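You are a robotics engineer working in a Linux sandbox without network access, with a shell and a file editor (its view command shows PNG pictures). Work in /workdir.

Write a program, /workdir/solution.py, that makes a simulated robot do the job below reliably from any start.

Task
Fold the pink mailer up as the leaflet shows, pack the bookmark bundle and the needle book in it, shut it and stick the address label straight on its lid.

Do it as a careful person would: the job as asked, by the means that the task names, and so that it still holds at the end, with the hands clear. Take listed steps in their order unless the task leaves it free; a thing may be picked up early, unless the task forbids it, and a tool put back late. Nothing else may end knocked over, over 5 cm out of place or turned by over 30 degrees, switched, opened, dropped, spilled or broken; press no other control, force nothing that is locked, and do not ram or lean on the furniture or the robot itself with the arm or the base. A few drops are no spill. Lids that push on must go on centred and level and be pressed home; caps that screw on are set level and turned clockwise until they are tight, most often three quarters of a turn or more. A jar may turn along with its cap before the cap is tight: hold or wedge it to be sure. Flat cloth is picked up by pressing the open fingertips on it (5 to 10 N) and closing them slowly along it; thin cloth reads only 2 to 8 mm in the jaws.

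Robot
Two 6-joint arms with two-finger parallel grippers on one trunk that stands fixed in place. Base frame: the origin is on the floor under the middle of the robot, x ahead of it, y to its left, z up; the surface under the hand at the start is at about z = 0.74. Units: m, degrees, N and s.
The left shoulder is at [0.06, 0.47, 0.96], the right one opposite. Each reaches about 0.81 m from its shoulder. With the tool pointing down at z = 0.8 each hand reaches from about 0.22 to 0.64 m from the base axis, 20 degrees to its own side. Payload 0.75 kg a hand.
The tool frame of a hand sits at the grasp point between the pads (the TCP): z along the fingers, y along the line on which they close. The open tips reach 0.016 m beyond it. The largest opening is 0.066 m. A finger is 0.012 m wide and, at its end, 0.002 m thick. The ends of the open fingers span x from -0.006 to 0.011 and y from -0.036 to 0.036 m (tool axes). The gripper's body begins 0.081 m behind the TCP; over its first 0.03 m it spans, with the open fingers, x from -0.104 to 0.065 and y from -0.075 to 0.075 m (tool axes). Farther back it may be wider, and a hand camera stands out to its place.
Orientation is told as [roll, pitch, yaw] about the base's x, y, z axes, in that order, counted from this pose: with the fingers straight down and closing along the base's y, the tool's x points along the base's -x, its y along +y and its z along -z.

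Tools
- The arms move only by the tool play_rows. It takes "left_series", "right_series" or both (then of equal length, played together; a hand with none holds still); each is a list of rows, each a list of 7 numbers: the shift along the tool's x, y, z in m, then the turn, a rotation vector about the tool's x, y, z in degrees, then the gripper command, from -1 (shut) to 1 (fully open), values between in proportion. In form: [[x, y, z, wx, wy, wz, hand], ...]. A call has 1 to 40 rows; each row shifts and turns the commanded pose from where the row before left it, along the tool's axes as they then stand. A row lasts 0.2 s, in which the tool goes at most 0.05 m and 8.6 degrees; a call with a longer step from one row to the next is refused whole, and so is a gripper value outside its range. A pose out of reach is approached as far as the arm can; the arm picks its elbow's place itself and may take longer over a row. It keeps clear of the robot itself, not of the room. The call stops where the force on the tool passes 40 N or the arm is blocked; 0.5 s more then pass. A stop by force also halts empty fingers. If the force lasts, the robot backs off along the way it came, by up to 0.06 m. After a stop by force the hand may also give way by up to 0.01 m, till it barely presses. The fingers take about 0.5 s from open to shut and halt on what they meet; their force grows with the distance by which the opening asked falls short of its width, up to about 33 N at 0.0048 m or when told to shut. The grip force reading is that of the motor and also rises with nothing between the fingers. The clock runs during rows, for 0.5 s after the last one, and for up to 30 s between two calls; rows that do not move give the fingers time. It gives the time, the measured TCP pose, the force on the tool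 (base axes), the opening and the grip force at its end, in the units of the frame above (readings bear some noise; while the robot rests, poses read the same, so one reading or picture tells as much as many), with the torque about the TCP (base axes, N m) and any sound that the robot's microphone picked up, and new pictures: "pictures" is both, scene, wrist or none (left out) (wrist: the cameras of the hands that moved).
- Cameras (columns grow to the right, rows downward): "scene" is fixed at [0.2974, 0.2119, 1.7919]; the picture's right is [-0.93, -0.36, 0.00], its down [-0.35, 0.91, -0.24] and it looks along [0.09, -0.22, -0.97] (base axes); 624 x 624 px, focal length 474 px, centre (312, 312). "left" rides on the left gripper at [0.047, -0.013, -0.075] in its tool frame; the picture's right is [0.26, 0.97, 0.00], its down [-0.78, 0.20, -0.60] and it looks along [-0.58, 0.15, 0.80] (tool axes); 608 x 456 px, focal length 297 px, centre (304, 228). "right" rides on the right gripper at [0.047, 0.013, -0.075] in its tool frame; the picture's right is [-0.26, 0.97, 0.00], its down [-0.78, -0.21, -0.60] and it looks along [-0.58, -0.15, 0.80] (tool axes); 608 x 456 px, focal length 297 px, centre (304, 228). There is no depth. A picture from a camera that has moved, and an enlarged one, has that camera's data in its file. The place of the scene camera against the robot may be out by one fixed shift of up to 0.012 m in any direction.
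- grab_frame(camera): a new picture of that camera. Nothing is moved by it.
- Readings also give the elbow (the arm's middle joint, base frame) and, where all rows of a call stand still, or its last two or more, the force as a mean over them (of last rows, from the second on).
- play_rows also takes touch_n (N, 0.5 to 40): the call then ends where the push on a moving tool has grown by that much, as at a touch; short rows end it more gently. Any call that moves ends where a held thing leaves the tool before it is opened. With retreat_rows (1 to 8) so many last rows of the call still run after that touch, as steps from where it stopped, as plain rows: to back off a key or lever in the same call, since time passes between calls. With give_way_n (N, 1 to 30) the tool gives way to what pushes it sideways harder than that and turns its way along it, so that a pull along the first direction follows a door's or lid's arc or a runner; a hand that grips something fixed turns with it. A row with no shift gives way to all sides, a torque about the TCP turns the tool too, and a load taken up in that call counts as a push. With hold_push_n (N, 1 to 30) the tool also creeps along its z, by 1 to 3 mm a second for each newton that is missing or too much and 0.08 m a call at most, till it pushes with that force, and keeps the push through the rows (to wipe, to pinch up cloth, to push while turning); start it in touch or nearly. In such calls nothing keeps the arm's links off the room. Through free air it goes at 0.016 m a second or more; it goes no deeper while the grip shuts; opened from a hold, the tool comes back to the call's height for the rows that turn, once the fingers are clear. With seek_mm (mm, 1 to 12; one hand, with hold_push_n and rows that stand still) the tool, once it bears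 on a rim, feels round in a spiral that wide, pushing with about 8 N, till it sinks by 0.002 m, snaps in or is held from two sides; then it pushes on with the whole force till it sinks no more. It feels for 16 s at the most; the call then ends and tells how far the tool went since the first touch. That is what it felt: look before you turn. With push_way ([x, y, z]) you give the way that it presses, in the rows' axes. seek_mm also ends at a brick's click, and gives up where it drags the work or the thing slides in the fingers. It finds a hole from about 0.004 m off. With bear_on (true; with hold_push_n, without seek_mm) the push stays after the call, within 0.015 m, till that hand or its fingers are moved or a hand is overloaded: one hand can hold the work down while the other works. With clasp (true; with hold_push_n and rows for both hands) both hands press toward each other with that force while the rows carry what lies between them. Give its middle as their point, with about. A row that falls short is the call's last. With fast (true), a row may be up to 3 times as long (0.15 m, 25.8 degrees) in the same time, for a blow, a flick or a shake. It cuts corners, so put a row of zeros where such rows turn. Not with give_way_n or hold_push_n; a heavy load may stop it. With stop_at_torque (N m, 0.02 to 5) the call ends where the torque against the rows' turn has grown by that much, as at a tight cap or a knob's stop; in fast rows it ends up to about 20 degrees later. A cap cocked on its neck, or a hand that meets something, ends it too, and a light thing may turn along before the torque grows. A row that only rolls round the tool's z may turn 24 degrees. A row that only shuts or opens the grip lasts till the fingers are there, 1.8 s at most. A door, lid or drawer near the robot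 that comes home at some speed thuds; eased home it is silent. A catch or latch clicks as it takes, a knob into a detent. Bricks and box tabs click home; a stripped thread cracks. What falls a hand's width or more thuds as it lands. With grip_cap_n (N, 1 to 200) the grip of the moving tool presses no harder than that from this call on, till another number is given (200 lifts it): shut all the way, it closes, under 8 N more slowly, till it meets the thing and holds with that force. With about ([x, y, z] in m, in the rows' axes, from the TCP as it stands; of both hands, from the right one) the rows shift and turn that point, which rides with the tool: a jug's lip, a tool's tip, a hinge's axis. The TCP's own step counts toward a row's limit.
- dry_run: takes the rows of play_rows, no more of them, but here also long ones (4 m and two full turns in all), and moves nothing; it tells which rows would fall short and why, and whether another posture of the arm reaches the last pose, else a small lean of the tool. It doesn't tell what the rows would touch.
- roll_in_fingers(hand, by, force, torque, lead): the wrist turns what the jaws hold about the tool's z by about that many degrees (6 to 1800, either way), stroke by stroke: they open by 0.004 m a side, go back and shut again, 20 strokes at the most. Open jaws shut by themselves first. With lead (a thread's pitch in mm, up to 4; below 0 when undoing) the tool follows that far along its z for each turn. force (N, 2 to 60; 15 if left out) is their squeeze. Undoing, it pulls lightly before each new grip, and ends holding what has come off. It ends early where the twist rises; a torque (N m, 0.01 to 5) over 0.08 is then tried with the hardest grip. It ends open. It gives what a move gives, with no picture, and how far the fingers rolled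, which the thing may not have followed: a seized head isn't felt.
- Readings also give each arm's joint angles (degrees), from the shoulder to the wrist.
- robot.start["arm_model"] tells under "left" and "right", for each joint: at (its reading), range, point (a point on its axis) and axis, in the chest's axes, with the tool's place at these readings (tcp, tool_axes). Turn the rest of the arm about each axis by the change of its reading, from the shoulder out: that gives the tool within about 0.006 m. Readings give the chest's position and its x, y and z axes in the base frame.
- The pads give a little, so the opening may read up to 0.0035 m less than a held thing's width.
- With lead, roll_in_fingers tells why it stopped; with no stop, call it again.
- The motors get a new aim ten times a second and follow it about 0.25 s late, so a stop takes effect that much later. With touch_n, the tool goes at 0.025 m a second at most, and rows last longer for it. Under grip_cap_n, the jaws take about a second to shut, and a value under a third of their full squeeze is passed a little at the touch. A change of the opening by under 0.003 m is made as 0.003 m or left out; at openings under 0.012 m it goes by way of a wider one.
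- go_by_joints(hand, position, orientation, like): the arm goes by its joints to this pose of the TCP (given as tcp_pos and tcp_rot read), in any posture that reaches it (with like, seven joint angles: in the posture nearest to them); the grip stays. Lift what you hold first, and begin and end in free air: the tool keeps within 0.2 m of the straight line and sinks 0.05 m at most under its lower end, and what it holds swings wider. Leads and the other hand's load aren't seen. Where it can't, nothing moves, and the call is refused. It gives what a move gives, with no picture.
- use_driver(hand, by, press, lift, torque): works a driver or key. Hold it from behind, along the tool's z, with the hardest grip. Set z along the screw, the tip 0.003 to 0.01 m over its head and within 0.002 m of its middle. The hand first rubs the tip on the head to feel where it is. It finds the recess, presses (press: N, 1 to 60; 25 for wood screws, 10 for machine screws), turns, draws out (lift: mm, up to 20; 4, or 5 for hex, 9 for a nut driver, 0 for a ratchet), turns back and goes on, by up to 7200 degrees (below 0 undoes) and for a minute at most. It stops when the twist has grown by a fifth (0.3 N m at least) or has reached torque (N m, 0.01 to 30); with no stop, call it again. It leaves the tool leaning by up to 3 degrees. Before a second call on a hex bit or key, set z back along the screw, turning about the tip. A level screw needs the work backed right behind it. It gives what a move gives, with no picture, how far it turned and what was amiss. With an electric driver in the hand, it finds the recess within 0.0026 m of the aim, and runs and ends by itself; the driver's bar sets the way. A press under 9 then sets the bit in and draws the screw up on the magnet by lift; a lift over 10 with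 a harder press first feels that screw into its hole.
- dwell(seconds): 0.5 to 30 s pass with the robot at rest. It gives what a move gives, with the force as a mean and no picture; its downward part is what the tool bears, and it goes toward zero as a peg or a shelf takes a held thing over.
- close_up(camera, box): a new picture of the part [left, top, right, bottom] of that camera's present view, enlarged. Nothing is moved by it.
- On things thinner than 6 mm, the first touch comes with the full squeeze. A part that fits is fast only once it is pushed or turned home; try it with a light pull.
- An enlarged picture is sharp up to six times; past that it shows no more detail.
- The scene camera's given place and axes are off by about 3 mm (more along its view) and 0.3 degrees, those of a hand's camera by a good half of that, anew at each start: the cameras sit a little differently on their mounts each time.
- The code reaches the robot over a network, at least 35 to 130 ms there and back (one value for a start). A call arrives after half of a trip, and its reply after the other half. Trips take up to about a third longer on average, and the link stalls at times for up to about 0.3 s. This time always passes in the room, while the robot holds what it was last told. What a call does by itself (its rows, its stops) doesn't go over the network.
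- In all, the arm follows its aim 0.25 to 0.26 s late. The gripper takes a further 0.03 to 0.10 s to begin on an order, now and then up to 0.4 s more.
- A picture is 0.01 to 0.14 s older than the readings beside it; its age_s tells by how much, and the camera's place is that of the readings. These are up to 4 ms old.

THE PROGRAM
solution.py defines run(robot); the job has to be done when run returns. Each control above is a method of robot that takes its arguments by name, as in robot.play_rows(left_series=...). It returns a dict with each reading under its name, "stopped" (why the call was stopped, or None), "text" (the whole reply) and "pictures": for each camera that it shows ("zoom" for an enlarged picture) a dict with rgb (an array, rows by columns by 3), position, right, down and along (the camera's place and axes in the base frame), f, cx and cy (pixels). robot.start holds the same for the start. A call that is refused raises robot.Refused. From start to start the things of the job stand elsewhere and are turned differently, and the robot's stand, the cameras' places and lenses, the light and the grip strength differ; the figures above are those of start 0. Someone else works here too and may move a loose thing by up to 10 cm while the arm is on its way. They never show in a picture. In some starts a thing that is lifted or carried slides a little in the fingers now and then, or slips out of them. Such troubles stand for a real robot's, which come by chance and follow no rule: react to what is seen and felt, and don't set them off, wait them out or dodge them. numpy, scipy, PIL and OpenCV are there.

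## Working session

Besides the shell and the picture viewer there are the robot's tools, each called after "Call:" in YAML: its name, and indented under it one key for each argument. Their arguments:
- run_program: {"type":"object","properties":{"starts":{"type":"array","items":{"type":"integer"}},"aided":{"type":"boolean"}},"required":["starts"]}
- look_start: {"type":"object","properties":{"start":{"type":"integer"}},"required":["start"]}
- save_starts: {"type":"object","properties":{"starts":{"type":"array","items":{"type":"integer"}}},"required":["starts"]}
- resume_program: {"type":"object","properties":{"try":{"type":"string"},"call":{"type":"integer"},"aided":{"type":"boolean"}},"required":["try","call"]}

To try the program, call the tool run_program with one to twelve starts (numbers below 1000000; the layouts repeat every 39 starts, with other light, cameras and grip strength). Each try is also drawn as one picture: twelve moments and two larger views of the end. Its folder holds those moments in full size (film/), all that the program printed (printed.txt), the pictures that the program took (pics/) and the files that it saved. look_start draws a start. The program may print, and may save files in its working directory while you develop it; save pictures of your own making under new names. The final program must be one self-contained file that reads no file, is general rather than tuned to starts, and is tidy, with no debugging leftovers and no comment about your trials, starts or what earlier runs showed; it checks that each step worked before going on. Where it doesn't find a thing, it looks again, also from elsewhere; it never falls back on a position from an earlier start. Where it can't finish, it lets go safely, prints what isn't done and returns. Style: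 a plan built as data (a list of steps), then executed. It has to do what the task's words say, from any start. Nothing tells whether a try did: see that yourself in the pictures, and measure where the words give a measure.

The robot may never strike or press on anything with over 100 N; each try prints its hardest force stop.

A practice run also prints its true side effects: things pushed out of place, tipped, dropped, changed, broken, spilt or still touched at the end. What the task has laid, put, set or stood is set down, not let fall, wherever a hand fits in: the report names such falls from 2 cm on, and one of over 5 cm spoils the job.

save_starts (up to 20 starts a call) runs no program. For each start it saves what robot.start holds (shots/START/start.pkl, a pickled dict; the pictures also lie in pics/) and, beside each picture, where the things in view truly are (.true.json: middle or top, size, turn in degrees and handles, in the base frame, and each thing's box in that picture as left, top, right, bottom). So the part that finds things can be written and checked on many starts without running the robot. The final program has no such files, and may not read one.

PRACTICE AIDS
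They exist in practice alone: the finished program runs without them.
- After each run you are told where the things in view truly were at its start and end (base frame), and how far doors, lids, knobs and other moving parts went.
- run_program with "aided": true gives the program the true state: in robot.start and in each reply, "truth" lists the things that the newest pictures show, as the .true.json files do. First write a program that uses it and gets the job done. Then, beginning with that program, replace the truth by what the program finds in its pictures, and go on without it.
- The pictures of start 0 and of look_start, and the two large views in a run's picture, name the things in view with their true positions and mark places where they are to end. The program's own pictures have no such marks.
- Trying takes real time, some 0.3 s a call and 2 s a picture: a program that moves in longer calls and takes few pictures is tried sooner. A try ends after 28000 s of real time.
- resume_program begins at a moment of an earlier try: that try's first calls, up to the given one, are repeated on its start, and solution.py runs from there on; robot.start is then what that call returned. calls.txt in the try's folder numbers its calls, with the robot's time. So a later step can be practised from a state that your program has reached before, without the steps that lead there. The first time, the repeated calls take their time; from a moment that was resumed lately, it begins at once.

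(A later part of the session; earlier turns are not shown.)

```bash
cd /workdir; for s in 19 23; do echo "=== $s"; awk '/ == /{step=$4} /tight|NOTE|TROUBLE|stop:|unsettled|astray|unsure|NOT DONE/ && !/held thing/ {print "step" step, substr($0,1,200)}' runs/087_start$s/log.txt; done; head -70 runs/087_start19/log.txt | cut -c1-220
```

```text
=== 19
step1 31 30 tight spot right 3 ((10, 12, 3), 18, -55, -30)
step1 53 65 NOTE 7 right hand out of reach, approached as far as the arm can: row 5 (row 5: the arm would meet the robot's body; short by 0.007 m and 1.0 degrees)
step1 54 66 NOTE 2 right hand out of reach, approached as far as the arm can: row 1 (row 1: the arm would meet the robot's body; short by 0.006 m and 1.0 degrees)
step1 55 66 NOTE 1 right hand out of reach, approached as far as the arm can: row 1 (row 1: the arm would meet the robot's body; short by 0.006 m and 1.0 degrees)
step1 77 92 NOT DONE raise the back wall
step1 80 92 TROUBLE the mailer has moved
step1 84 96 NOT DONE raise the back wall
step1 91 103 tight spot right -6 ((10, 12, 3), 18, 15, 30)
step1 103 120 NOTE 7 right hand out of reach, approached as far as the arm can: row 5 (row 5: the arm would meet the robot's body; short by 0.007 m and 1.0 degrees)
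step1 104 120 NOTE 2 right hand out of reach, approached as far as the arm can: row 1 (row 1: the arm would meet the robot's body; short by 0.006 m and 1.0 degrees)
step1 105 121 NOTE 1 right hand out of reach, approached as far as the arm can: row 1 (row 1: the arm would meet the robot's body; short by 0.006 m and 1.0 degrees)
step1 127 145 NOT DONE raise the back wall
step1 135 154 tight spot right -18 ((10, 12, 3), 18, 15, -70)
step1 136 160 NOTE 26 right hand out of reach, approached as far as the arm can: row 25 (row 25: the arm would meet the robot's body; short by 0.019 m and 1.0 degrees)
step1 140 163 NOTE 2 right hand out of reach, approached as far as the arm can: row 1 (row 1: the arm would meet the robot's body; short by 0.004 m and 0.0 degrees)
step1 142 165 unsettled right 3 0.7
step1 146 166 NOTE 7 right hand out of reach, approached as far as the arm can: row 1 (row 1: the arm would meet the robot's body; short by 0.004 m and 0.0 degrees)
step1 147 168 NOTE 6 right hand out of reach, approached as far as the arm can: row 4 (row 4: the arm would meet the robot's body; short by 0.006 m and 1.0 degrees)
step1 148 168 NOTE 2 right hand out of reach, approached as far as the arm can: row 1 (row 1: the arm would meet the robot's body; short by 0.006 m and 1.0 degrees)
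step1 149 169 NOTE 1 right hand out of reach, approached as far as the arm can: row 1 (row 1: the arm would meet the robot's body; short by 0.006 m and 1.0 degrees)
step1 168 191 NOT DONE raise the back wall
=== 23
step7 380 550 stop: stopped in row 13 (left hand): the force on the tool passed its limit at 40 N (the reading
step7 380 550 TROUBLE a hand was stopped
step7 385 556 NOT DONE raise the left side
step12 572 797 unsettled right 6 0.9
step12 576 798 stop: stopped in row 2 (right hand): the force on the tool passed its limit at 40 N (the reading
step12 576 798 TROUBLE a hand was stopped
step12 580 801 NOT DONE roll the right side in and lock it
step13 602 820 unsure 0 102
step13 606 833 TROUBLE the mailer is not to be seen
step13 609 833 unsure 0 339
step13 613 847 TROUBLE the mailer is not to be seen
step13 613 847 NOT DONE bend the tuck flap
step13 616 847 unsure 0 381
step13 621 862 TROUBLE the mailer is not to be seen
step13 624 862 unsure 0 384
step13 628 876 TROUBLE the mailer is not to be seen
step13 628 876 NOT DONE bend the tuck flap
step13 631 876 unsure 0 369
step13 635 890 TROUBLE the mailer is not to be seen
step13 638 890 unsure 0 372
step13 643 905 TROUBLE the mailer is not to be seen
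step13 643 905 NOT DONE bend the tuck flap
step13 646 905 unsure 0 393
step13 650 919 TROUBLE the mailer is not to be seen
step13 653 919 unsure 0 375
step13 657 933 TROUBLE the mailer is not to be seen
step13 657 933 NOT DONE bend the tuck flap
0 0 == 0 find the things
4 6 blank 1170 27
6 11 sight left 408 10
7 11 sight right 645 10
9 14 sight left 770 24
10 14 sight right 570 21
12 18 sight left 440 8
13 18 sight right 430 20
15 23 sight left 287 36
16 23 sight right 398 15
16 23 calibrated 33 [ 0.2  0.2  0.5 -5.7  0.7]
20 30 thing tray err(-8.5,5.6,0.5) z746 0
20 30 find tray 0.76
22 30 thing feeder err(-7.2,-0.1,-1.1) z815 0
22 30 find feeder 0.65
25 30 look (0.6,0.2,-0.0) err(-5.7,-4.2,0.1) 1144/50
25 30 == 1 raise the back wall
28 30 look (0.0,0.3,-0.1) err(-5.7,-3.9,0.1) 1152/59 back=-4/999(e-3,s1) lid=4/999(e0,s2)
31 30 look (0.0,0.0,0.0) err(-5.6,-3.9,0.1) 1145/59
31 30 spot right 3 ((10, 12, 3), 18, -55, -30)
31 30 tight spot right 3 ((10, 12, 3), 18, -55, -30)
37 40 look (-0.1,0.0,0.1) err(-5.8,-3.9,0.2) 1052/56 LW=1/0(e1,s2)
38 43 lag [-0.8 -2.5  1. ]
39 46 pinch L wing 53.6
40 48 pried 36.8
45 52 look (0.7,-2.1,-2.2) err(-6.1,-4.4,1.0) 689/40 LW=7/5(e4,s2)
52 63 look (-0.1,-0.8,-0.2) err(-6.2,-5.3,0.8) 1251/46
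53 65 NOTE 7 right hand out of reach, approached as far as the arm can: row 5 (row 5: the arm would meet the robot's body; short by 0.007 m and 1.0 degrees)
54 66 NOTE 2 right hand out of reach, approached as far as the arm can: row 1 (row 1: the arm would meet the robot's body; short by 0.006 m and 1.0 degrees)
55 66 NOTE 1 right hand out of reach, approached as far as the arm can: row 1 (row 1: the arm would meet the robot's body; short by 0.006 m and 1.0 degrees)
55 66 hold right lag[ 2  0 -7] F[3 0 4]
58 66 look (0.2,0.2,-0.1) err(-6.0,-5.1,0.8) 1235/39
61 70 push 0 -0.8 lag[-1  0 -1] F[-2 -7  5]
62 71 push 0 -0.5 lag[1 0 0] F[ -3 -10   5]
63 73 push 2 -0.8 lag[1 0 0] F[-4 -8  6]
64 75 push 15 0.7 lag[ 0 -1  2] F[1 4 1]
65 78 push 30 -2.0 lag[-3  2 -3] F[-1 -8  6]
66 80 push 45 -3.0 lag[-2  2 -3] F[ 0 -4 -3]
67 81 push 60 -3.0 lag[-3  6  0] F[  2  10 -10]
68 83 push 74 -3.0 lag[-5  9  0] F[  2   9 -10]
68 83 lifted
69 85 push 56 -3.0 lag[-4  5 -2] F[-1 -9  6]
70 87 push 40 -1.1 lag[-1 -2  2] F[1 2 2]
73 87 look (22.4,13.5,8.2) err(-26.9,24.8,15.9) 377/662 front=36/0(e0,s1) back=12/-0(e33,s1) lid=27/-0(e0,s2) tuck=19/999(e1,s3) LO=26/0(e-2,s3) LT=19/-0(e0,s11)
77 92 look (-2.3,-2.3,0.1) err(-28.5,21.9,16.0) 425/645 front=39/0(e36,s1) back=15/-0(e12,s1) lid=12/-0(e0,s2) LBE=17/0(e0,s1) LO=35/0(e-2,s3) RW=2/999(e-10,s8)
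77 92 NOT DONE raise the back wall
80 92 look (15.2,-32.2,-15.4) err(-5.0,-4.9,0.6) 1298/48 front=35/0(e39,s2) back=-1/-0(e15,s1) lid=1/-0(e12,s1) LBE=0/0(e17,s1)
80 92 TROUBLE the mailer has moved
84 96 look (0.2,-0.2,-0.1) err(-4.8,-5.1,0.5) 1228/81 front=35/0(e35,s2) back=-1/-0(e-1,s1) lid=1/-0(e1,s1)
84 96 NOT DONE raise the back wall
87 96 look (-0.1,0.2,0.0) err(-4.9,-4.9,0.5) 1249/67 front=34/0(e35,s2) back=-2/-0(e-1,s1) lid=1/-0(e1,s1)
90 96 look (0.1,0.1,-0.0) err(-4.9,-4.8,0.5) 1268/73 front=33/0(e34,s2)
91 103 spot right -6 ((10, 12, 3), 18, 15, 30)
91 103 tight spot right -6 ((10, 12, 3), 18, 15, 30)
96 109 look (-0.4,0.4,0.2) err(-5.3,-4.4,0.6) 884/52 LW=8/9(e9,s2)
102 118 look (-0.1,-0.1,-0.1) err(-5.3,-4.5,0.5) 1190/83 front=33/0(e35,s1)
103 120 NOTE 7 right hand out of reach, approached as far as the arm can: row 5 (row 5: the arm would meet the robot's body; short by 0.007 m and 1.0 degrees)
104 120 NOTE 2 right hand out of reach, approached as far as the arm can: row 1 (row 1: the arm would meet the robot's body; short by 0.006 m and 1.0 degrees)
105 121 NOTE 1 right hand out of reach, approached as far as the arm can: row 1 (row 1: the arm would meet the robot's body; short by 0.006 m and 1.0 degrees)
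105 121 hold right lag[ 0 -2 -2] F[-3  0  4]
108 121 look (0.5,0.1,0.0) err(-4.9,-4.4,0.5) 1156/79 front=33/0(e33,s2)
111 125 push 0 -3.0 lag[ 0 -2 -4] F[-2 -7  4]
112 126 push 0 -1.5 lag[ 4 -1  2] F[ -3 -10   4]
113 128 push 2 0.5 lag[ 9 -5  2] F[ -5 -10   5]
114 130 push 15 5.3 lag[ 4 -2  6] F[ 1  7 -3]
115 132 push 30 3.7 lag[ 5 -5 -5] F[-2 -3  2]
116 134 push 45 2.0 lag[ 4 -3 -6] F[-2  0 -5]
117 136 push 60 1.0 lag[ 5  1 -1] F[-1 12 -8]
118 138 push 74 -2.8 lag[1 6 1] F[  0  12 -11]
118 138 lifted
```

```bash
cd /workdir; cat src/a_geom.py src/b_arms.py
```

```text
"""Folds the pink mailer, packs it, shuts it and sticks the address label on its lid.

Lengths are in mm, angles in degrees, forces in N; a pose is a 4 x 4 matrix. The mailer's frame lies on the table
under the middle of its base, with X to its right and Y toward its lid. The job is the list PLAN at the end.
"""
import re
from collections import namedtuple
import cv2
import numpy as np
from scipy.optimize import least_squares
from scipy.spatial import cKDTree
from scipy.spatial.transform import Rotation
## Poses
EX,EY,EZ=np.eye(3)
DOWN=np.diag([-1.,1,-1])
def sind(a): return np.sin(np.radians(a))
def cosd(a): return np.cos(np.radians(a))
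def atan2d(y,x): return np.degrees(np.arctan2(y,x))
def wrap(a): return (a+180)%360-180
def unit(v): return np.array(v,float)/np.linalg.norm(v)
def pose(p=(0,0,0),R=None):
    T=np.eye(4); T[:3,3]=p
    if R is not None: T[:3,:3]=R
    return T
def shift(x,y,z): return pose((x,y,z))
def Rx(a): c,n=cosd(a),sind(a); return np.array([[1,0,0,0],[0,c,-n,0],[0,n,c,0],[0,0,0,1.]])
def Ry(a): c,n=cosd(a),sind(a); return np.array([[c,0,n,0],[0,1,0,0],[-n,0,c,0],[0,0,0,1.]])
def Rz(a): c,n=cosd(a),sind(a); return np.array([[c,-n,0,0],[n,c,0,0],[0,0,1,0],[0,0,0,1.]])
def rotation(vector): return cv2.Rodrigues(np.radians(np.array(vector,float)))[0]
def rotvec(R): return Rotation.from_matrix(R).as_rotvec(degrees=True)
def twist(x): return pose(x[:3],rotation(x[3:6]))
def inv(T): return pose(-T[:3,:3].T@T[:3,3],T[:3,:3].T)
def at(T,points): return np.asarray(points,float)@T[:3,:3].T+T[:3,3]
def yaw_of(T): return atan2d(T[1,0],T[0,0])
def between(A,B,t): return pose(A[:3,3]*(1-t)+B[:3,3]*t,A[:3,:3]@rotation(t*rotvec(A[:3,:3].T@B[:3,:3])))
def apart(A,B):
    """The distance and the angle between two poses."""
    return np.linalg.norm(A[:3,3]-B[:3,3]),np.degrees(np.arccos(np.clip((np.sum(A[:3,:3]*B[:3,:3])-1)/2,-1,1)))
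def up(T,d): return shift(0,0,d)@T
def back(T,d): return T@shift(0,0,-d)
def moved(T,frame,*d):
    """T shifted by d along the axes of frame."""
    return pose(frame[:3,:3]@d)@T
def hand(point,along,closing,camera,offset=0):
    """The pose of the fingertips, with the big camera housing toward camera.

    The place that lies offset from their middle along the closing line is at point.
    """
    z=unit(along); y=unit(np.array(closing,float)-z*np.dot(closing,z)); T=pose(point,np.c_[np.cross(y,z),y,z])@shift(0,-offset,0)
    return T@Rz(180) if T[:3,0]@camera>0 else T
def lean(tilt,azimuth): return np.array([-sind(tilt)*cosd(azimuth),-sind(tilt)*sind(azimuth),-cosd(tilt)])
def outline(polygon,step):
    """Points along a polygon and its direction at each."""
    points,ways=[],[]; polygon=np.array(polygon,float)
    for a,b in zip(polygon,np.roll(polygon,-1,0)):
        n=max(1,int(np.linalg.norm(b-a)/step)); points.append(a+np.outer((np.arange(n)+.5)/n,b-a)); ways.append(np.tile(unit(b-a),(n,1)))
    return np.vstack(points),np.vstack(ways)
## Arm kinematics
HANDS=('left','right')
SIDE={'left':-1,'right':1}
OTHER={'left':'right','right':'left'}
SHOULDER={'left':np.array([60.,470,960]),'right':np.array([60.,-470,960])}
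UPPER,ELBOW,FORE,WRIST=300.,59.6,300.,199.8
LIMITS=np.array([[-175,175],[-104,70],[2,178],[-175,175],[-105,126],[-175,175.]])
TIP=shift(2.5,0,16)  # the middle of the fingertips, seen from the TCP
def read_pose(reply,h): return pose(np.array(reply[h+'_tcp_pos'])*1000,Rotation.from_euler('xyz',reply[h+'_tcp_rot'],degrees=True).as_matrix()@DOWN)
def read_joints(reply,h): sg=SIDE[h]; return np.array(reply[h+'_joint angles'])[[0,1,3,4,5,6]]*[sg,1,1,sg,1,sg]
def links(h,q):
    """The frames behind the six joints; the last one is the TCP's."""
    waist=pose(SHOULDER[h])@Rz(q[0]); upper=waist@Ry(q[1]); elbow=upper@shift(ELBOW,0,UPPER)@Ry(q[2]); fore=elbow@shift(0,0,FORE)@Rz(q[3]); wrist=fore@Ry(q[4])
    return waist,upper,elbow,fore,wrist,wrist@Rz(q[5])@shift(0,0,WRIST)
def fk(h,q): return links(h,q)[5]
def jacobian(h,q,point):
    """The speed of a point of the hand and the axis of turn for each joint."""
    frames=links(h,q); axes=np.array([F[:3,k] for F,k in zip(frames,(2,1,1,2,1,2))])
    return np.cross(axes,point-np.array([F[:3,3] for F in frames])).T,axes.T
def ik(h,T):
    """The two postures that put the TCP at T, with the wrist bent either way; none if it is too far."""
    w=T[:3,3]-WRIST*T[:3,2]-SHOULDER[h]; reach=np.linalg.norm(w); upper=np.hypot(UPPER,ELBOW); kink=atan2d(ELBOW,UPPER)
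    if not 50<reach<upper+FORE-.5: return []
    bend=np.degrees(np.arccos((reach**2-upper**2-FORE**2)/(2*upper*FORE)))
    arm=[atan2d(w[1],w[0]),atan2d(np.hypot(w[0],w[1]),w[2])-atan2d(FORE*sind(bend),upper+FORE*cosd(bend))-kink,bend+kink]
    R=(Rz(arm[0])@Ry(arm[1]+arm[2]))[:3,:3].T@T[:3,:3]
    a,b,c=atan2d(R[1,2],R[0,2]),atan2d(np.hypot(R[0,2],R[1,2]),R[2,2]),atan2d(R[2,1],-R[2,0])
    return [np.array([*arm,a,b,c]),np.array([*arm,wrap(a+180),-b,wrap(c+180)])]
def refine(h,T,q):
    """The posture next to q that puts the TCP at T."""
    for _ in range(3):
        F=fk(h,q); speed,axes=jacobian(h,q,F[:3,3]); J=np.vstack([np.radians(speed),3*axes]); miss=np.r_[T[:3,3]-F[:3,3],3*rotvec(T[:3,:3]@F[:3,:3].T)]
        q=q+np.linalg.solve(J.T@J+.05*np.eye(6),J.T@miss)
    return q
## Driving the soft arms
PLAY=np.array([.13,.60,.35,.12,.12,.10])  # how far friction lets each joint trail its command
STIFFNESS=np.radians([150,530,450,156,74,21.])*1000  # N mm a degree
class Trouble(Exception):
    """A step went otherwise than it should."""
class OutOfReach(Trouble):
    """An arm cannot take a pose."""
# A way is a list of poses and of these. What is left out stays as it is.
To=namedtuple('To','pose width force',defaults=(None,None))
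Swing=namedtuple('Swing','posture')
Grip=namedtuple('Grip','width rows',defaults=(3,))
Push=namedtuple('Push','down')
class Arm:
    """One arm. Its posture reads q, is wanted at q_wanted and is commanded to q_told."""
    def __init__(s,h,reply):
        s.h=h; s.offset=s.usual_offset=np.zeros(6); s.mount=np.eye(4); s.heading=np.zeros(6); s.holds=None; s.carries=None; s.held_width=0; s.told=[]; s.q_expected=None
        s.read(reply); s.width=s.opening; s.resync()
    def read(s,reply): s.q=refine(s.h,read_pose(reply,s.h),read_joints(reply,s.h)); s.opening=reply[s.h+'_opening']*1000
    def resync(s): s.q_told=s.q.copy(); s.q_wanted=s.q.copy(); s.force=np.zeros(3)
    def tip(s,q=None): return fk(s.h,(s.q if q is None else q)+s.offset)@TIP
    def goal(s): return s.tip(s.q_wanted)
    def lag(s): return (s.goal()-s.tip())[:3,3]
    def correct(s,change):
        """Takes note that in this posture the hand is truly off by change."""
        q=s.q+s.offset; s.offset=refine(s.h,change@fk(s.h,q),q)-s.q
    def lacking(s,way):
        """The push along way that would take the fingertips to where they are wanted."""
        J=way@jacobian(s.h,s.q+s.offset,s.tip()[:3,3])[0]; return way@s.lag()/np.radians(J@(J/STIFFNESS))
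    def solve(s,T,near=None,bend=0):
        """The posture for a pose of the fingertips: with the wrist bent that way, or else next to near."""
        found=[q-s.offset for q in ik(s.h,T@inv(TIP))]; found=[q for q in found if np.all(q>LIMITS[:,0]+1.5) and np.all(q<LIMITS[:,1]-1.5)]
        if not found: raise OutOfReach(f'the {s.h} hand cannot reach {T[:3,3].round()}')
        near=s.q_wanted if near is None else near
        return min(found,key=lambda q:-bend*q[4] if bend else np.abs(q-near).sum())
    def swing(s,start,end):
        """Postures from start to end, a row apart. The forearm rolls only while the wrist is bent."""
        t=np.linspace(0,1,101); fine=start+np.outer(t,end-start)
        share=np.cumsum(np.minimum(np.abs(fine[:,4]),20)**2+1); roll=start[3]+(end[3]-start[3])*(share-share[0])/(share[-1]-share[0])
        fine[:,5]=np.clip(fine[:,5]+fine[:,3]-roll,-173,173); fine[:,3]=roll
        tips=[s.tip(q) for q in fine[::10]]; gaps=np.array([apart(A,B) for A,B in zip(tips,tips[1:])])
        rows=np.r_[0,np.cumsum(np.max([gaps[:,0]/35,gaps[:,1]/6.5,np.abs(np.diff(fine[::10],axis=0)).max(1)/9],0))]+t[::10]*1e-6
        picks=np.interp(np.linspace(0,rows[-1],int(rows[-1])+2)[1:],rows,t[::10])
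        return np.array([np.interp(picks,t,joint) for joint in fine.T]).T
    def line(s,q,end,speed,turn):
        """Postures along the straight line from q to the pose end, each with its share of the way."""
        start=s.tip(q); length,angle=apart(start,end); n=np.ceil(max(length/(speed*.2),angle/(turn*.2),1)); t=0
        while t<1-1e-9:
            step=min(1/n,1-t)
            while np.abs((ahead:=s.solve(between(start,end,t+step),q))-q).max()>=9:
                step/=2
                if step<.02/n: raise OutOfReach(f'the {s.h} wrist cannot follow to {end[:3,3].round()}')
            t,q=t+step,ahead
            yield t,q
    def plan(s,way,speed,turn):
        """The posture, opening and force for each row of a way."""
        states=[(s.q_wanted,s.width,s.force)]
        for part in way:
            q,width,force=states[-1]
            if isinstance(part,Grip): states+=[(q,part.width,force)]*part.rows
            elif isinstance(part,Push): states+=[(q,width,force*(1-t)-t*part.down*EZ) for t in (1/3,2/3,1)]
            elif isinstance(part,Swing): states+=[(x,width,force) for x in s.swing(q,part.posture)]
            else:
                part=part if isinstance(part,To) else To(part)
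                wider=0 if part.width is None else part.width-width; end=force if part.force is None else np.array(part.force,float)
                states+=[(x,width+t*wider,force*(1-t)+t*end) for t,x in s.line(q,part.pose,speed,turn)]
        return states[1:]
    def rows(s,states):
        """The rows that lead the soft, sticky joints through these states."""
        rows=[]; s.q_expected=s.q.copy(); s.told=[]
        for q,width,force in states:
            load=jacobian(s.h,q+s.offset,s.tip(q)[:3,3])[0].T@force/STIFFNESS
            change=np.where(np.abs(q-s.q_wanted)>.03,q-s.q_wanted,load) if force.any() else q-s.q_expected
            moving=np.abs(change)>(.005 if force.any() else .03)
            s.heading=np.where(moving,np.sign(change),s.heading); s.q_expected=np.where(moving,q,s.q_expected)
            told=q+PLAY*s.heading+load; start=fk(s.h,s.q_told); length,angle=apart(start,fk(s.h,told)); excess=max(length/48,angle/8.3)
            if excess>1: told=s.q_told+(told-s.q_told)*.97/excess
            step=inv(start)@fk(s.h,told)
            rows.append(np.r_[step[:3,3]/1000,rotvec(step[:3,:3]),np.clip(width/33-1,-1,1)].tolist())
            s.q_told,s.q_wanted,s.force,s.width=told,q,force,width; s.told.append(told)
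        return rows
    def trim(s):
        """Learns from a move through free air how far the robot's command has drifted from q_told."""
        drift=between(np.eye(4),inv(fk(s.h,s.q_expected))@fk(s.h,s.q),.7); s.q_told=refine(s.h,fk(s.h,s.q_told)@drift,s.q_told)
class Rig:
    """The robot and what is known of the things before it."""
    def __init__(s,robot):
        s.robot=robot; s.arm={h:Arm(h,robot.start) for h in HANDS}; s.scene=robot.start['pictures']['scene']; s.scene_pose=camera_pose(s.scene)
        s.mailer=WORK_AREA; s.folds=dict.fromkeys(PANELS,0); s.things={}; s.far_end=575; s.clicked=False; s.locked=set()
    def call(s,name,**arguments):
        try: reply=getattr(s.robot,name)(**arguments)
        except s.robot.Refused as reason: raise Trouble(f'the robot refused: {reason}') from None
        if 'left_tcp_pos' in reply:
            for arm in s.arm.values(): arm.read(reply)
        s.clicked|='click' in reply.get('text','')
        return reply
    def play(s,states,free=False,wait=0,**options):
        """Plays rows for one or both hands. Any stop lets both arms go slack, so their pushes are taken up again."""
        n=max(map(len,states.values()))+wait; states={h:x+x[-1:]*(n-len(x)) for h,x in states.items()}; done=breaks=0
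        while done<n:
            reply=s.call('play_rows',**{h+'_series':s.arm[h].rows(x[done:done+40]) for h,x in states.items()},**options)
            stop,short=reply['stopped'],re.search(r'out of reach.*?row (\d+)',reply['text'])
            if not stop and not short: done+=40; continue
            breaks+=1
            if breaks>6 or (stop and 'left the tool' not in stop):
                for arm in s.arm.values(): arm.resync()
                raise Trouble('a hand was stopped')
            if stop:
                for arm in s.arm.values(): arm.q_told=arm.q.copy()
                idle={h+'_series':arm.rows([(arm.q_wanted,arm.width,arm.force)]*2) for h,arm in s.arm.items() if h not in states}
                if idle: s.call('play_rows',**idle)
                done=min(done+int(re.search(r'row (\d+)',stop+' row 1')[1])-1,n-1)
            else:
                for h in states: s.arm[h].q_told=s.arm[h].told[int(short[1])-1]
                done+=int(short[1])
        for h in states:
            arm=s.arm[h]; length,angle=apart(arm.tip(),arm.goal())
            if length>45 or angle>15 or abs(arm.q[3]-arm.q_wanted[3])>100:
                dev('astray',arm.q.round(),arm.q_wanted.round()); arm.resync(); raise Trouble(f'the {h} hand is not where it was sent')
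            if free and not arm.force.any(): arm.trim()
    def move(s,h,*way,speed=60,turn=25,**how):
        """Takes one hand along a way. Rows cannot tell which way a wrist is to bend, so the joints take that part."""
        arm=s.arm[h]; states=arm.plan(way,speed,turn)
        while True:
            bends=np.array([q[4] for q,_,_ in states])*np.sign(arm.q_wanted[4]); beyond=np.flatnonzero(bends<-7)
            if not len(beyond): return s.play({h:states},**how)
            before=np.flatnonzero(bends[:beyond[0]]>7); states,first=states[beyond[0]:],states[:before.max(initial=-1)+1]
            if first: s.play({h:first},free=True)
            s.go_by_joints(h,states[0][0])
    def go_by_joints(s,h,q):
        arm=s.arm[h]; T=fk(h,q); sg=SIDE[h]; turn=Rotation.from_matrix(T[:3,:3]@DOWN).as_euler('xyz',degrees=True)
        reply=s.call('go_by_joints',hand=h,position=(T[:3,3]/1000).tolist(),orientation=turn.tolist(),like=np.insert(q*[sg,1,1,sg,1,sg],2,0).tolist()); arm.resync()
        dev('by joints',(arm.q-q).round(1))
        if reply['stopped']: raise Trouble(f'the {h} arm was stopped')
        arm.q_told,arm.q_wanted=q,q
    def settle(s,h):
        """Brings a free hand to rest where it is wanted."""
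        arm=s.arm[h]
        for _ in range(4):
            s.move(h,Grip(arm.width,2),free=True); length,angle=apart(arm.tip(),arm.goal())
            if length<3 and angle<1: return
        dev('unsettled',h,round(length),round(angle,1))
        if length>10: raise Trouble(f'something is in the way of the {h} hand')
```

```bash
cd /workdir; cat src/c_mailer.py src/d_room.py src/f_hold.py
```

```text
## The mailer
TABLE=740
THICK=2.8
LETTER={'left':'L ','right':'R '}
def mirrored(half): return half+[(-x,y) for x,y in half[::-1]]
def make_panels():
    """For each panel: its parent, a point on its crease, the way from there into it, and its outline when flat."""
    ear=[(87.4,54.5),(130.5,54.5),(134.6,58.8),(134.6,92.3),(109.5,106.7),(87.4,108.2)]
    panels={'base':(None,None,None,mirrored([(90.8,-51.5),(90.8,51.5)])),
     'front':('base',(0,-51.5),(0,-1),mirrored([(.01,-99.3),(5.5,-100.8),(9.5,-104.8),(11,-110.3),(88,-110.3),(88,-51.5)])),
     'back':('base',(0,51.5),(0,1),mirrored([(88,51.5),(88,110.5)])),
     'lid':('back',(0,110.5),(0,1),mirrored([(80,110.5),(80,209.9)])),
     'tuck':('lid',(0,209.9),(0,1),mirrored([(74.8,209.9),(74.8,241),(73,248.8),(68.2,255.8),(61.2,260.3),(53,262)]))}
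    for h in HANDS:
        side,sg=LETTER[h],SIDE[h]
        flaps=[('front ear','front',87.4,[(x,-y) for x,y in ear[::-1]]),('back ear','back',87.4,ear),
         ('outer','base',90.8,[(90.8,-53),(149.8,-53),(149.8,53),(90.8,53)]),('top',side+'outer',149.8,[(149.8,-48.7),(156.6,-48.7),(156.6,48.7),(149.8,48.7)]),
         ('inner',side+'top',156.6,[(156.6,-48.4),(213.3,-45.6),(213.3,-10),(216.2,-8),(216.2,8),(213.3,10),(213.3,45.6),(156.6,48.4)]),
         ('wing','lid',79.5,[(79.5,112),(86.5,113.7),(94.7,117),(102.7,122.2),(112.7,131.6),(120.6,141.6),(129.1,155),(129.1,185.5),(79.5,203)])]
        for name,parent,crease,polygon in flaps: panels[side+name]=(parent,(sg*crease,0),(sg,0),[(sg*x,y) for x,y in polygon][::sg])
    return panels
PANELS=make_panels()
def folded(name,folds):
    """Takes points of the flat panel to where they are with these crease angles."""
    parent,point,way,_=PANELS[name]
    if parent is None: return np.eye(4)
    crease=shift(*point,THICK/2)
    return folded(parent,folds)@crease@pose(R=rotation(folds.get(name,0)*np.array([way[1],-way[0],0])))@inv(crease)
def fill(polygon,step=8):
    low,high=np.min(polygon,0),np.max(polygon,0); grid=np.mgrid[low[0]:high[0]:step,low[1]:high[1]:step].reshape(2,-1).T
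    inside=[p for p in grid if cv2.pointPolygonTest(np.array(polygon,'f4'),tuple(p.tolist()),False)>=0]; points=np.vstack([*inside,outline(polygon,step)[0]])
    return np.c_[points,np.full(len(points),THICK/2)]
CARD={name:fill(panel[3]) for name,panel in PANELS.items()}
def card_points(folds): return np.vstack([at(folded(name,folds),points) for name,points in CARD.items()])
def on_table(x,y,yaw): return shift(x,y,TABLE)@Rz(yaw)
## Room for the hands
def shell(x,y,z,step=14):
    """Points on the faces of a box."""
    axes=[np.linspace(a,b,int((b-a)/step)+2) for a,b in(x,y,z)]; points=np.array(np.meshgrid(*axes)).reshape(3,-1).T
    return points[np.any([np.isin(points[:,i],axes[i][[0,-1]]) for i in range(3)],0)]
def finger_points():
    points=[]
    for depth in(0,10,22,36,53,70,85):
        across=np.linspace(np.interp(depth,[0,75],[-5.8,-32]),np.interp(depth,[0,55,70],[5.8,16,26]),2+depth//30)
        points+=[(x,y,-depth) for x in across for y in(0,np.interp(depth,[0,53,70],[2.2,24,26]))]
    return np.array(points)
FINGER=finger_points()
BODY=np.vstack([shell((-32,20),(-77,77),(-117,-88)),shell((20,62),(-30,30),(-108,-83)),shell((-122,-60),(-27,27),(-155,-110)),shell((-30,26),(-28,28),(-235,-117),20)])
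FOREARM=shell((-25,25),(-25,25),(-300,10),25)
PLATFORM=(shift(-130,0,825),np.array([300,700,40]))  # what the arms stand on: middle and half sizes
def fingers(width): one=FINGER+[0,max(width,0)/2,0]; return np.vstack([one,one*[1,-1,1]])
def arm_points(h,q,width):
    frames=links(h,q); return np.vstack([at(frames[5]@TIP,np.vstack([fingers(width),BODY])),at(frames[3],FOREARM)])
def box_room(box,points):
    d=np.abs(at(inv(box[0]),points))-box[1]; return (np.linalg.norm(np.maximum(d,0),axis=1)+np.minimum(d.max(1),0)).min()
def leaflet_room(rig,points):
    """The leaflet leans away from the far end of the work area."""
    return ((points-[rig.far_end,0,TABLE])@[-sind(60),0,cosd(60)]).min()
def ease(rig,h,poses,avoid=None,touch=None,width=66):
    """Rates how much room and reach a hand has along these poses, and tells which way its wrist must bend.

    avoid holds further points to keep away from; touch names a thing that the fingers may meet.
    """
    poses=[x.pose if isinstance(x,To) else x for x in poses]
    path=[between(A,B,t) for A,B in zip(poses,poses[1:]) for t in(0,.25,.5,.75)]+poses[-1:]; postures=[ik(h,T@inv(TIP)) for T in path]
    if not all(postures): return -99,0
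    q=np.array(postures)-rig.arm[h].offset
    spare=np.min([np.minimum(q-LIMITS[:,0],LIMITS[:,1]-q).min(2),np.abs(q[...,4])-10,(q[...,2]-25)/2],0).min(0)
    spare[np.abs(np.diff(q,axis=0,prepend=q[:1])).max((0,2))>90]=-50
    body,tips=[np.vstack([at(T,points) for T in path[::2]]) for points in(BODY,fingers(width))]
    room=[box_room(PLATFORM,body),2*(body[:,2].min()-TABLE),leaflet_room(rig,body)+25]+[box_room(box,body) for box in rig.things.values()]+[3*box_room(box,tips) for name,box in rig.things.items() if name!=touch]
    if avoid is not None: room.append(avoid.query(np.vstack([body,tips]),distance_upper_bound=60)[0].min()-8)
    way=np.argmax(np.minimum(spare,12)+4*(np.array([1,-1])*rig.arm[h].q_wanted[4]>0))
    return min(2*spare.max(),*room),(1,-1)[way]
def first_good(options,rate,enough=16):
    """The rating and the first option that rates well enough, or else the best one."""
    best=(-np.inf,None)
    for option in options:
        rating=rate(option)
        if rating>=enough: return enough,option
        if rating>best[0]: best=rating,option
    return best
def place_for(rig,work):
    """A rating and a place for the mailer with room for work: pairs of a hand and poses in the mailer's frame."""
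    card=card_points(rig.folds); best=[-np.inf]
    grid=[(x,y,yaw) for x in(370,355,385,340,305,290) for y in range(-100,221,10) for yaw in(-90,-100,-80,-110)]
    grid.sort(key=lambda p:2*abs(p[0]-370)+abs(p[1]-rig.mailer[1,3])+5*abs(p[2]+90))
    def rate(M,rating):
        for h,poses in work:
            if rating<=best[0]: break
            rating=min(rating,ease(rig,h,[M@T for T in poses])[0])
        best[0]=max(best[0],rating)
        return rating
    def card_room(M): return 3*min(leaflet_room(rig,at(M,card)),*[box_room(box,at(M,card)) for box in rig.things.values()])
    here=rate(rig.mailer,99)
    if here>=10: return 21,rig.mailer
    rating,place=first_good((on_table(*p) for p in grid),lambda M:rate(M,card_room(M)),20)
    return (rating,place) if rating>here+3 else (here,rig.mailer)
def handier(rig,work):
    """The hand for which work(hand) finds the better place."""
    return max(HANDS,key=lambda h:place_for(rig,work(h))[0])
def room_test(rig,h):
    """A function that tells how far a posture of this arm keeps from everything."""
    other=rig.arm[OTHER[h]]; arm=cKDTree(arm_points(other.h,other.q_wanted+other.offset,other.opening))
    card=cKDTree(at(rig.mailer,card_points(rig.folds)))
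    def room(q,width):
        points=arm_points(h,q+rig.arm[h].offset,width)
        return min(card.query(points,distance_upper_bound=40)[0].min(),arm.query(points,distance_upper_bound=60)[0].min()-15,points[:,2].min()-TABLE,leaflet_room(rig,points),
                   box_room(PLATFORM,points[:-len(FOREARM)]),*[box_room(box,points) for box in rig.things.values()])
    return room
def travel(rig,h,T,bend=0,width=None,then=()):
    """Takes a free hand to T by the shortest of some routes that keeps clear of everything."""
    arm=rig.arm[h]; arm.offset=arm.usual_offset; room=room_test(rig,h); outward=-SIDE[h]; width=arm.width if width is None else width
    start,end=arm.q_wanted,arm.solve(T,bend=bend)
    def exits(q):
        yield []
        here=arm.tip(q)
        for way_out in(up(here,60),back(here,60),shift(0,60*outward,70)@here,shift(-50,40*outward,80)@here,up(back(here,70),80),shift(-30,130*outward,130)@here):
            try: near=arm.solve(way_out,q)
            except OutOfReach: continue
            if np.abs(near-q).max()<60: yield [near]
    def aside(q): return np.r_[-8*outward,-5,100,q[3:]]
    pairs=[(a,b) for a in exits(start) for b in exits(end)]
    routes=[[*a,*b,end] for a,b in pairs]+[[*a,aside((a or [start])[0]),aside((b or [end])[0]),*b,end] for a,b in pairs]
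    routes.sort(key=lambda route:np.abs(np.diff([start,*route],axis=0)*[2,2,2,1,1,.5]).max(1).sum()+10*len(route))
    ends=[(arm.tip(q)[:3,3],room(q,width)-3) for q in(start,end)]; legs={}
    def needed(q): return min(25,*[there+.2*np.linalg.norm(arm.tip(q)[:3,3]-place) for place,there in ends])
    def margin(route):
        for a,b in zip([start,*route],route):
            key=a.tobytes()+b.tobytes()
            if key not in legs: legs[key]=min(room(q,width)-needed(q) for q in arm.swing(a,b))
            yield legs[key]
    spare,route=first_good(routes,lambda route:min(margin(route)),0)
    dev('tight way',h,round(spare),when=spare<0)
    rig.move(h,Grip(width,3 if width<arm.width else 1),*map(Swing,route),*then,speed=100,free=True)
## Holding and moving the mailer
# Hand poses are written for the right hand in the mailer's frame; sg = -1 mirrors them for the left one.
def posed(frame,sg,point,along,closing,camera,offset=0):
    mirror=np.array([sg,1,1]); return frame@hand(mirror*point,mirror*along,mirror*closing,mirror*camera,offset)
def stand(M,sg,point,tilt,azimuth,roll):
    """Shut fingers on a point, leaning toward azimuth (0: their own side, 90: the lid)."""
    along=lean(tilt,azimuth); top=-lean(90-tilt,azimuth+180)
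    camera=cosd(roll)*top+sind(roll)*np.array([-sind(azimuth),cosd(azimuth),0]); T=posed(M,sg,np.array(point,float),along,np.cross(along,camera),camera)
    return up(T,np.abs(T[2,:2])@[5.8,2.2])
def wall_grip(M,sg):
    """Fingers astride the side wall that is nearest, from above."""
    return posed(M,sg,np.array([87.4,-6,20]),lean(28,-90)-.07*EX,EX,EY)
def approach(rig,h,poses,width,*angles,then=()):
    """Takes a hand to the first of the poses that it is to go through, and looks at the mailer once more."""
    let_go(rig,h); start=poses[0].pose if isinstance(poses[0],To) else poses[0]
    travel(rig,h,start,ease(rig,h,poses)[1],width,then); rig.settle(h); look(rig,*angles)
def pinch(rig,h,thickness,what,*way,slack=2.5,**how):
    """Shuts the fingers and checks that they hold something this thick."""
    arm=rig.arm[h]; arm.held_width=thickness; rig.move(h,*way,Grip(0,5),**how)
    dev('pinch',what,round(arm.opening,1))
    if abs(arm.opening-thickness)>slack: raise Trouble(f'the fingers missed the {what}')
def unpinch(rig,h,width,*then,**how):
    rig.arm[h].held_width=0; rig.move(h,Push(0),Grip(width),*then,grip_cap_n=200,**how)
def hold_floor(rig,h,spot,force=25,onward=()):
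    """One hand pins the mailer to the table."""
    arm=rig.arm[h]
    if arm.holds==spot: return
    T=stand(rig.mailer,SIDE[h],*spot); approach(rig,h,[up(T,40),T,*onward],0,then=[up(T,12)])
    T=stand(rig.mailer,SIDE[h],*spot); rig.move(h,up(T,6),T,Push(force),speed=20); arm.holds=spot; dev('hold',h,force=h)
    if arm.lag()[2]<-8: raise Trouble(f'the {h} hand did not get down on the mailer')
def hold_wall(rig,h):
    """One hand takes the mailer by a side wall."""
    arm=rig.arm[h]
    if arm.holds=='wall': return
    park(rig,OTHER[h]); T=wall_grip(rig.mailer,SIDE[h]); approach(rig,h,[back(T,62),T],30)
    T=wall_grip(rig.mailer,SIDE[h]); rig.move(h,back(T,45),T); arm.holds='wall'; pinch(rig,h,9.6,'side wall')
def let_go(rig,h):
    arm=rig.arm[h]; holds,arm.holds=arm.holds,None
    if holds=='wall': unpinch(rig,h,28,back(arm.goal(),62))
    elif holds: rig.move(h,Push(0),back(arm.goal(),25),speed=100)
PARKED={h:stand(on_table(300,0,-90),SIDE[h],(400,0,170),5,30,90) for h in HANDS}
def is_parked(rig,h): return apart(PARKED[h],rig.arm[h].goal())[0]<15
def park(rig,h):
    let_go(rig,h)
    if not is_parked(rig,h): travel(rig,h,PARKED[h],1,then=[] if rig.arm[h].carries else [Grip(66,1)])
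def drag(rig,hands,goal):
    """Slides the mailer over the mat with these hands, which pull against the friction of their own push."""
    start=rig.mailer; length,angle=apart(start,goal); shares=np.linspace(0,1,int(max(length/10,angle/3))+4)[1:]; states={h:[] for h in hands}
    for h in hands:
        arm=rig.arm[h]; grip=inv(start)@arm.goal(); q=arm.q_wanted; way=((goal-start)@grip)[:3,3]; pull=-.45*arm.force[2]*way/(np.linalg.norm(way)+3)
        for t in shares:
            q=arm.solve(between(start,goal,t)@grip,q); states[h].append((q,arm.width,arm.force+pull))
    rig.mailer=goal; rig.play(states,wait=2)
    for h in hands: dev('dragged',h,force=h)
def best_spot(rig,h,spots,folds,goal=None):
    """A spot for shut fingers that keeps the hand clear of the card with these folds, and that it can take to goal."""
    card=at(rig.mailer,card_points(folds)); raised=cKDTree(np.vstack([card[card[:,2]>TABLE+12],[0,0,0]]))
    def rate(spot):
        T=stand(rig.mailer,SIDE[h],*spot); end=T if goal is None else stand(goal,SIDE[h],*spot)
        return min(ease(rig,h,[up(T,40),T,end],width=0)[0],ease(rig,h,[T],raised,width=0)[0])
    rating,spot=first_good(spots,rate); dev('spot',h,round(rating),spot); dev('tight spot',h,round(rating),spot,when=rating<8)
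    return spot
SLIDE_SPOTS=[((x,y,3),tilt,azimuth,roll) for x,y in((170,0),(120,0),(110,75),(105,160)) for tilt in(15,30,42) for azimuth in(0,45,-45,80) for roll in(0,90,-90,180)]
def slide(rig,goal):
    """Both hands press on the flat sides of the blank and slide it to goal."""
    for h in HANDS: park(rig,h)
    for h in HANDS: spot=best_spot(rig,h,SLIDE_SPOTS,rig.folds,goal); hold_floor(rig,h,spot,14,[stand(goal,SIDE[h],*spot)])
    drag(rig,HANDS,goal)
    for h in HANDS: let_go(rig,h)
def make_room(rig,work,holder=None):
    """Moves the mailer, if need be, to where there is room for the work: by the holder's wall, if that stands."""
    look(rig)
    for _ in range(2):
        rating,goal=place_for(rig,work+([(holder,[wall_grip(np.eye(4),SIDE[holder])])] if holder else []))
        dev('place',round(rating),goal[:2,3],round(yaw_of(goal)),when=goal is not rig.mailer); dev('tight place',round(rating),when=rating<9)
        if goal is rig.mailer: return
        if holder: hold_wall(rig,holder); rig.move(holder,Push(1)); drag(rig,[holder],goal); rig.move(holder,Push(22))
        else: slide(rig,goal)
        look(rig,slack=4); length,angle=apart(goal,rig.mailer)
        if length<8 and angle<3: return
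def pin(rig,h,spot,work,force):
    """Makes room for the work and has this hand pin the mailer's base."""
    if rig.arm[h].holds!=spot: make_room(rig,[*work,(h,[stand(np.eye(4),SIDE[h],*spot)])]); park(rig,OTHER[h]); hold_floor(rig,h,spot,force); look(rig)
SIDE_SPOT=((42,-4,3),32,-5,-140)
def steady(rig,h,*works):
    """Makes room for these runs of poses of one hand, and has the other one hold the mailer."""
    holder=OTHER[h]; work=[(h,poses) for poses in works]
    if rig.folds[LETTER[holder]+'outer']<80: return pin(rig,holder,SIDE_SPOT,work,31)
    make_room(rig,work,holder); hold_wall(rig,holder)
    if rig.arm[holder].force[2]>-20: rig.move(holder,Push(22)); look(rig)
def withdraw(rig):
    """After a mishap, takes the hands out of the mailer: first the working one, then the one that holds it."""
    for h in sorted(HANDS,key=lambda h:rig.arm[h].holds is not None):
        arm=rig.arm[h]
        try:
            if arm.holds: let_go(rig,h)
            elif arm.carries and arm.carries.name in ITEMS: put_back(rig,h)
            elif not arm.carries and room_test(rig,h)(arm.q,arm.opening)<15:
                arm.resync(); unpinch(rig,h,max(arm.opening,min(arm.opening+25,40)),back(arm.goal(),60))
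        except Trouble as trouble: print(f'While drawing back: {trouble}.')
```

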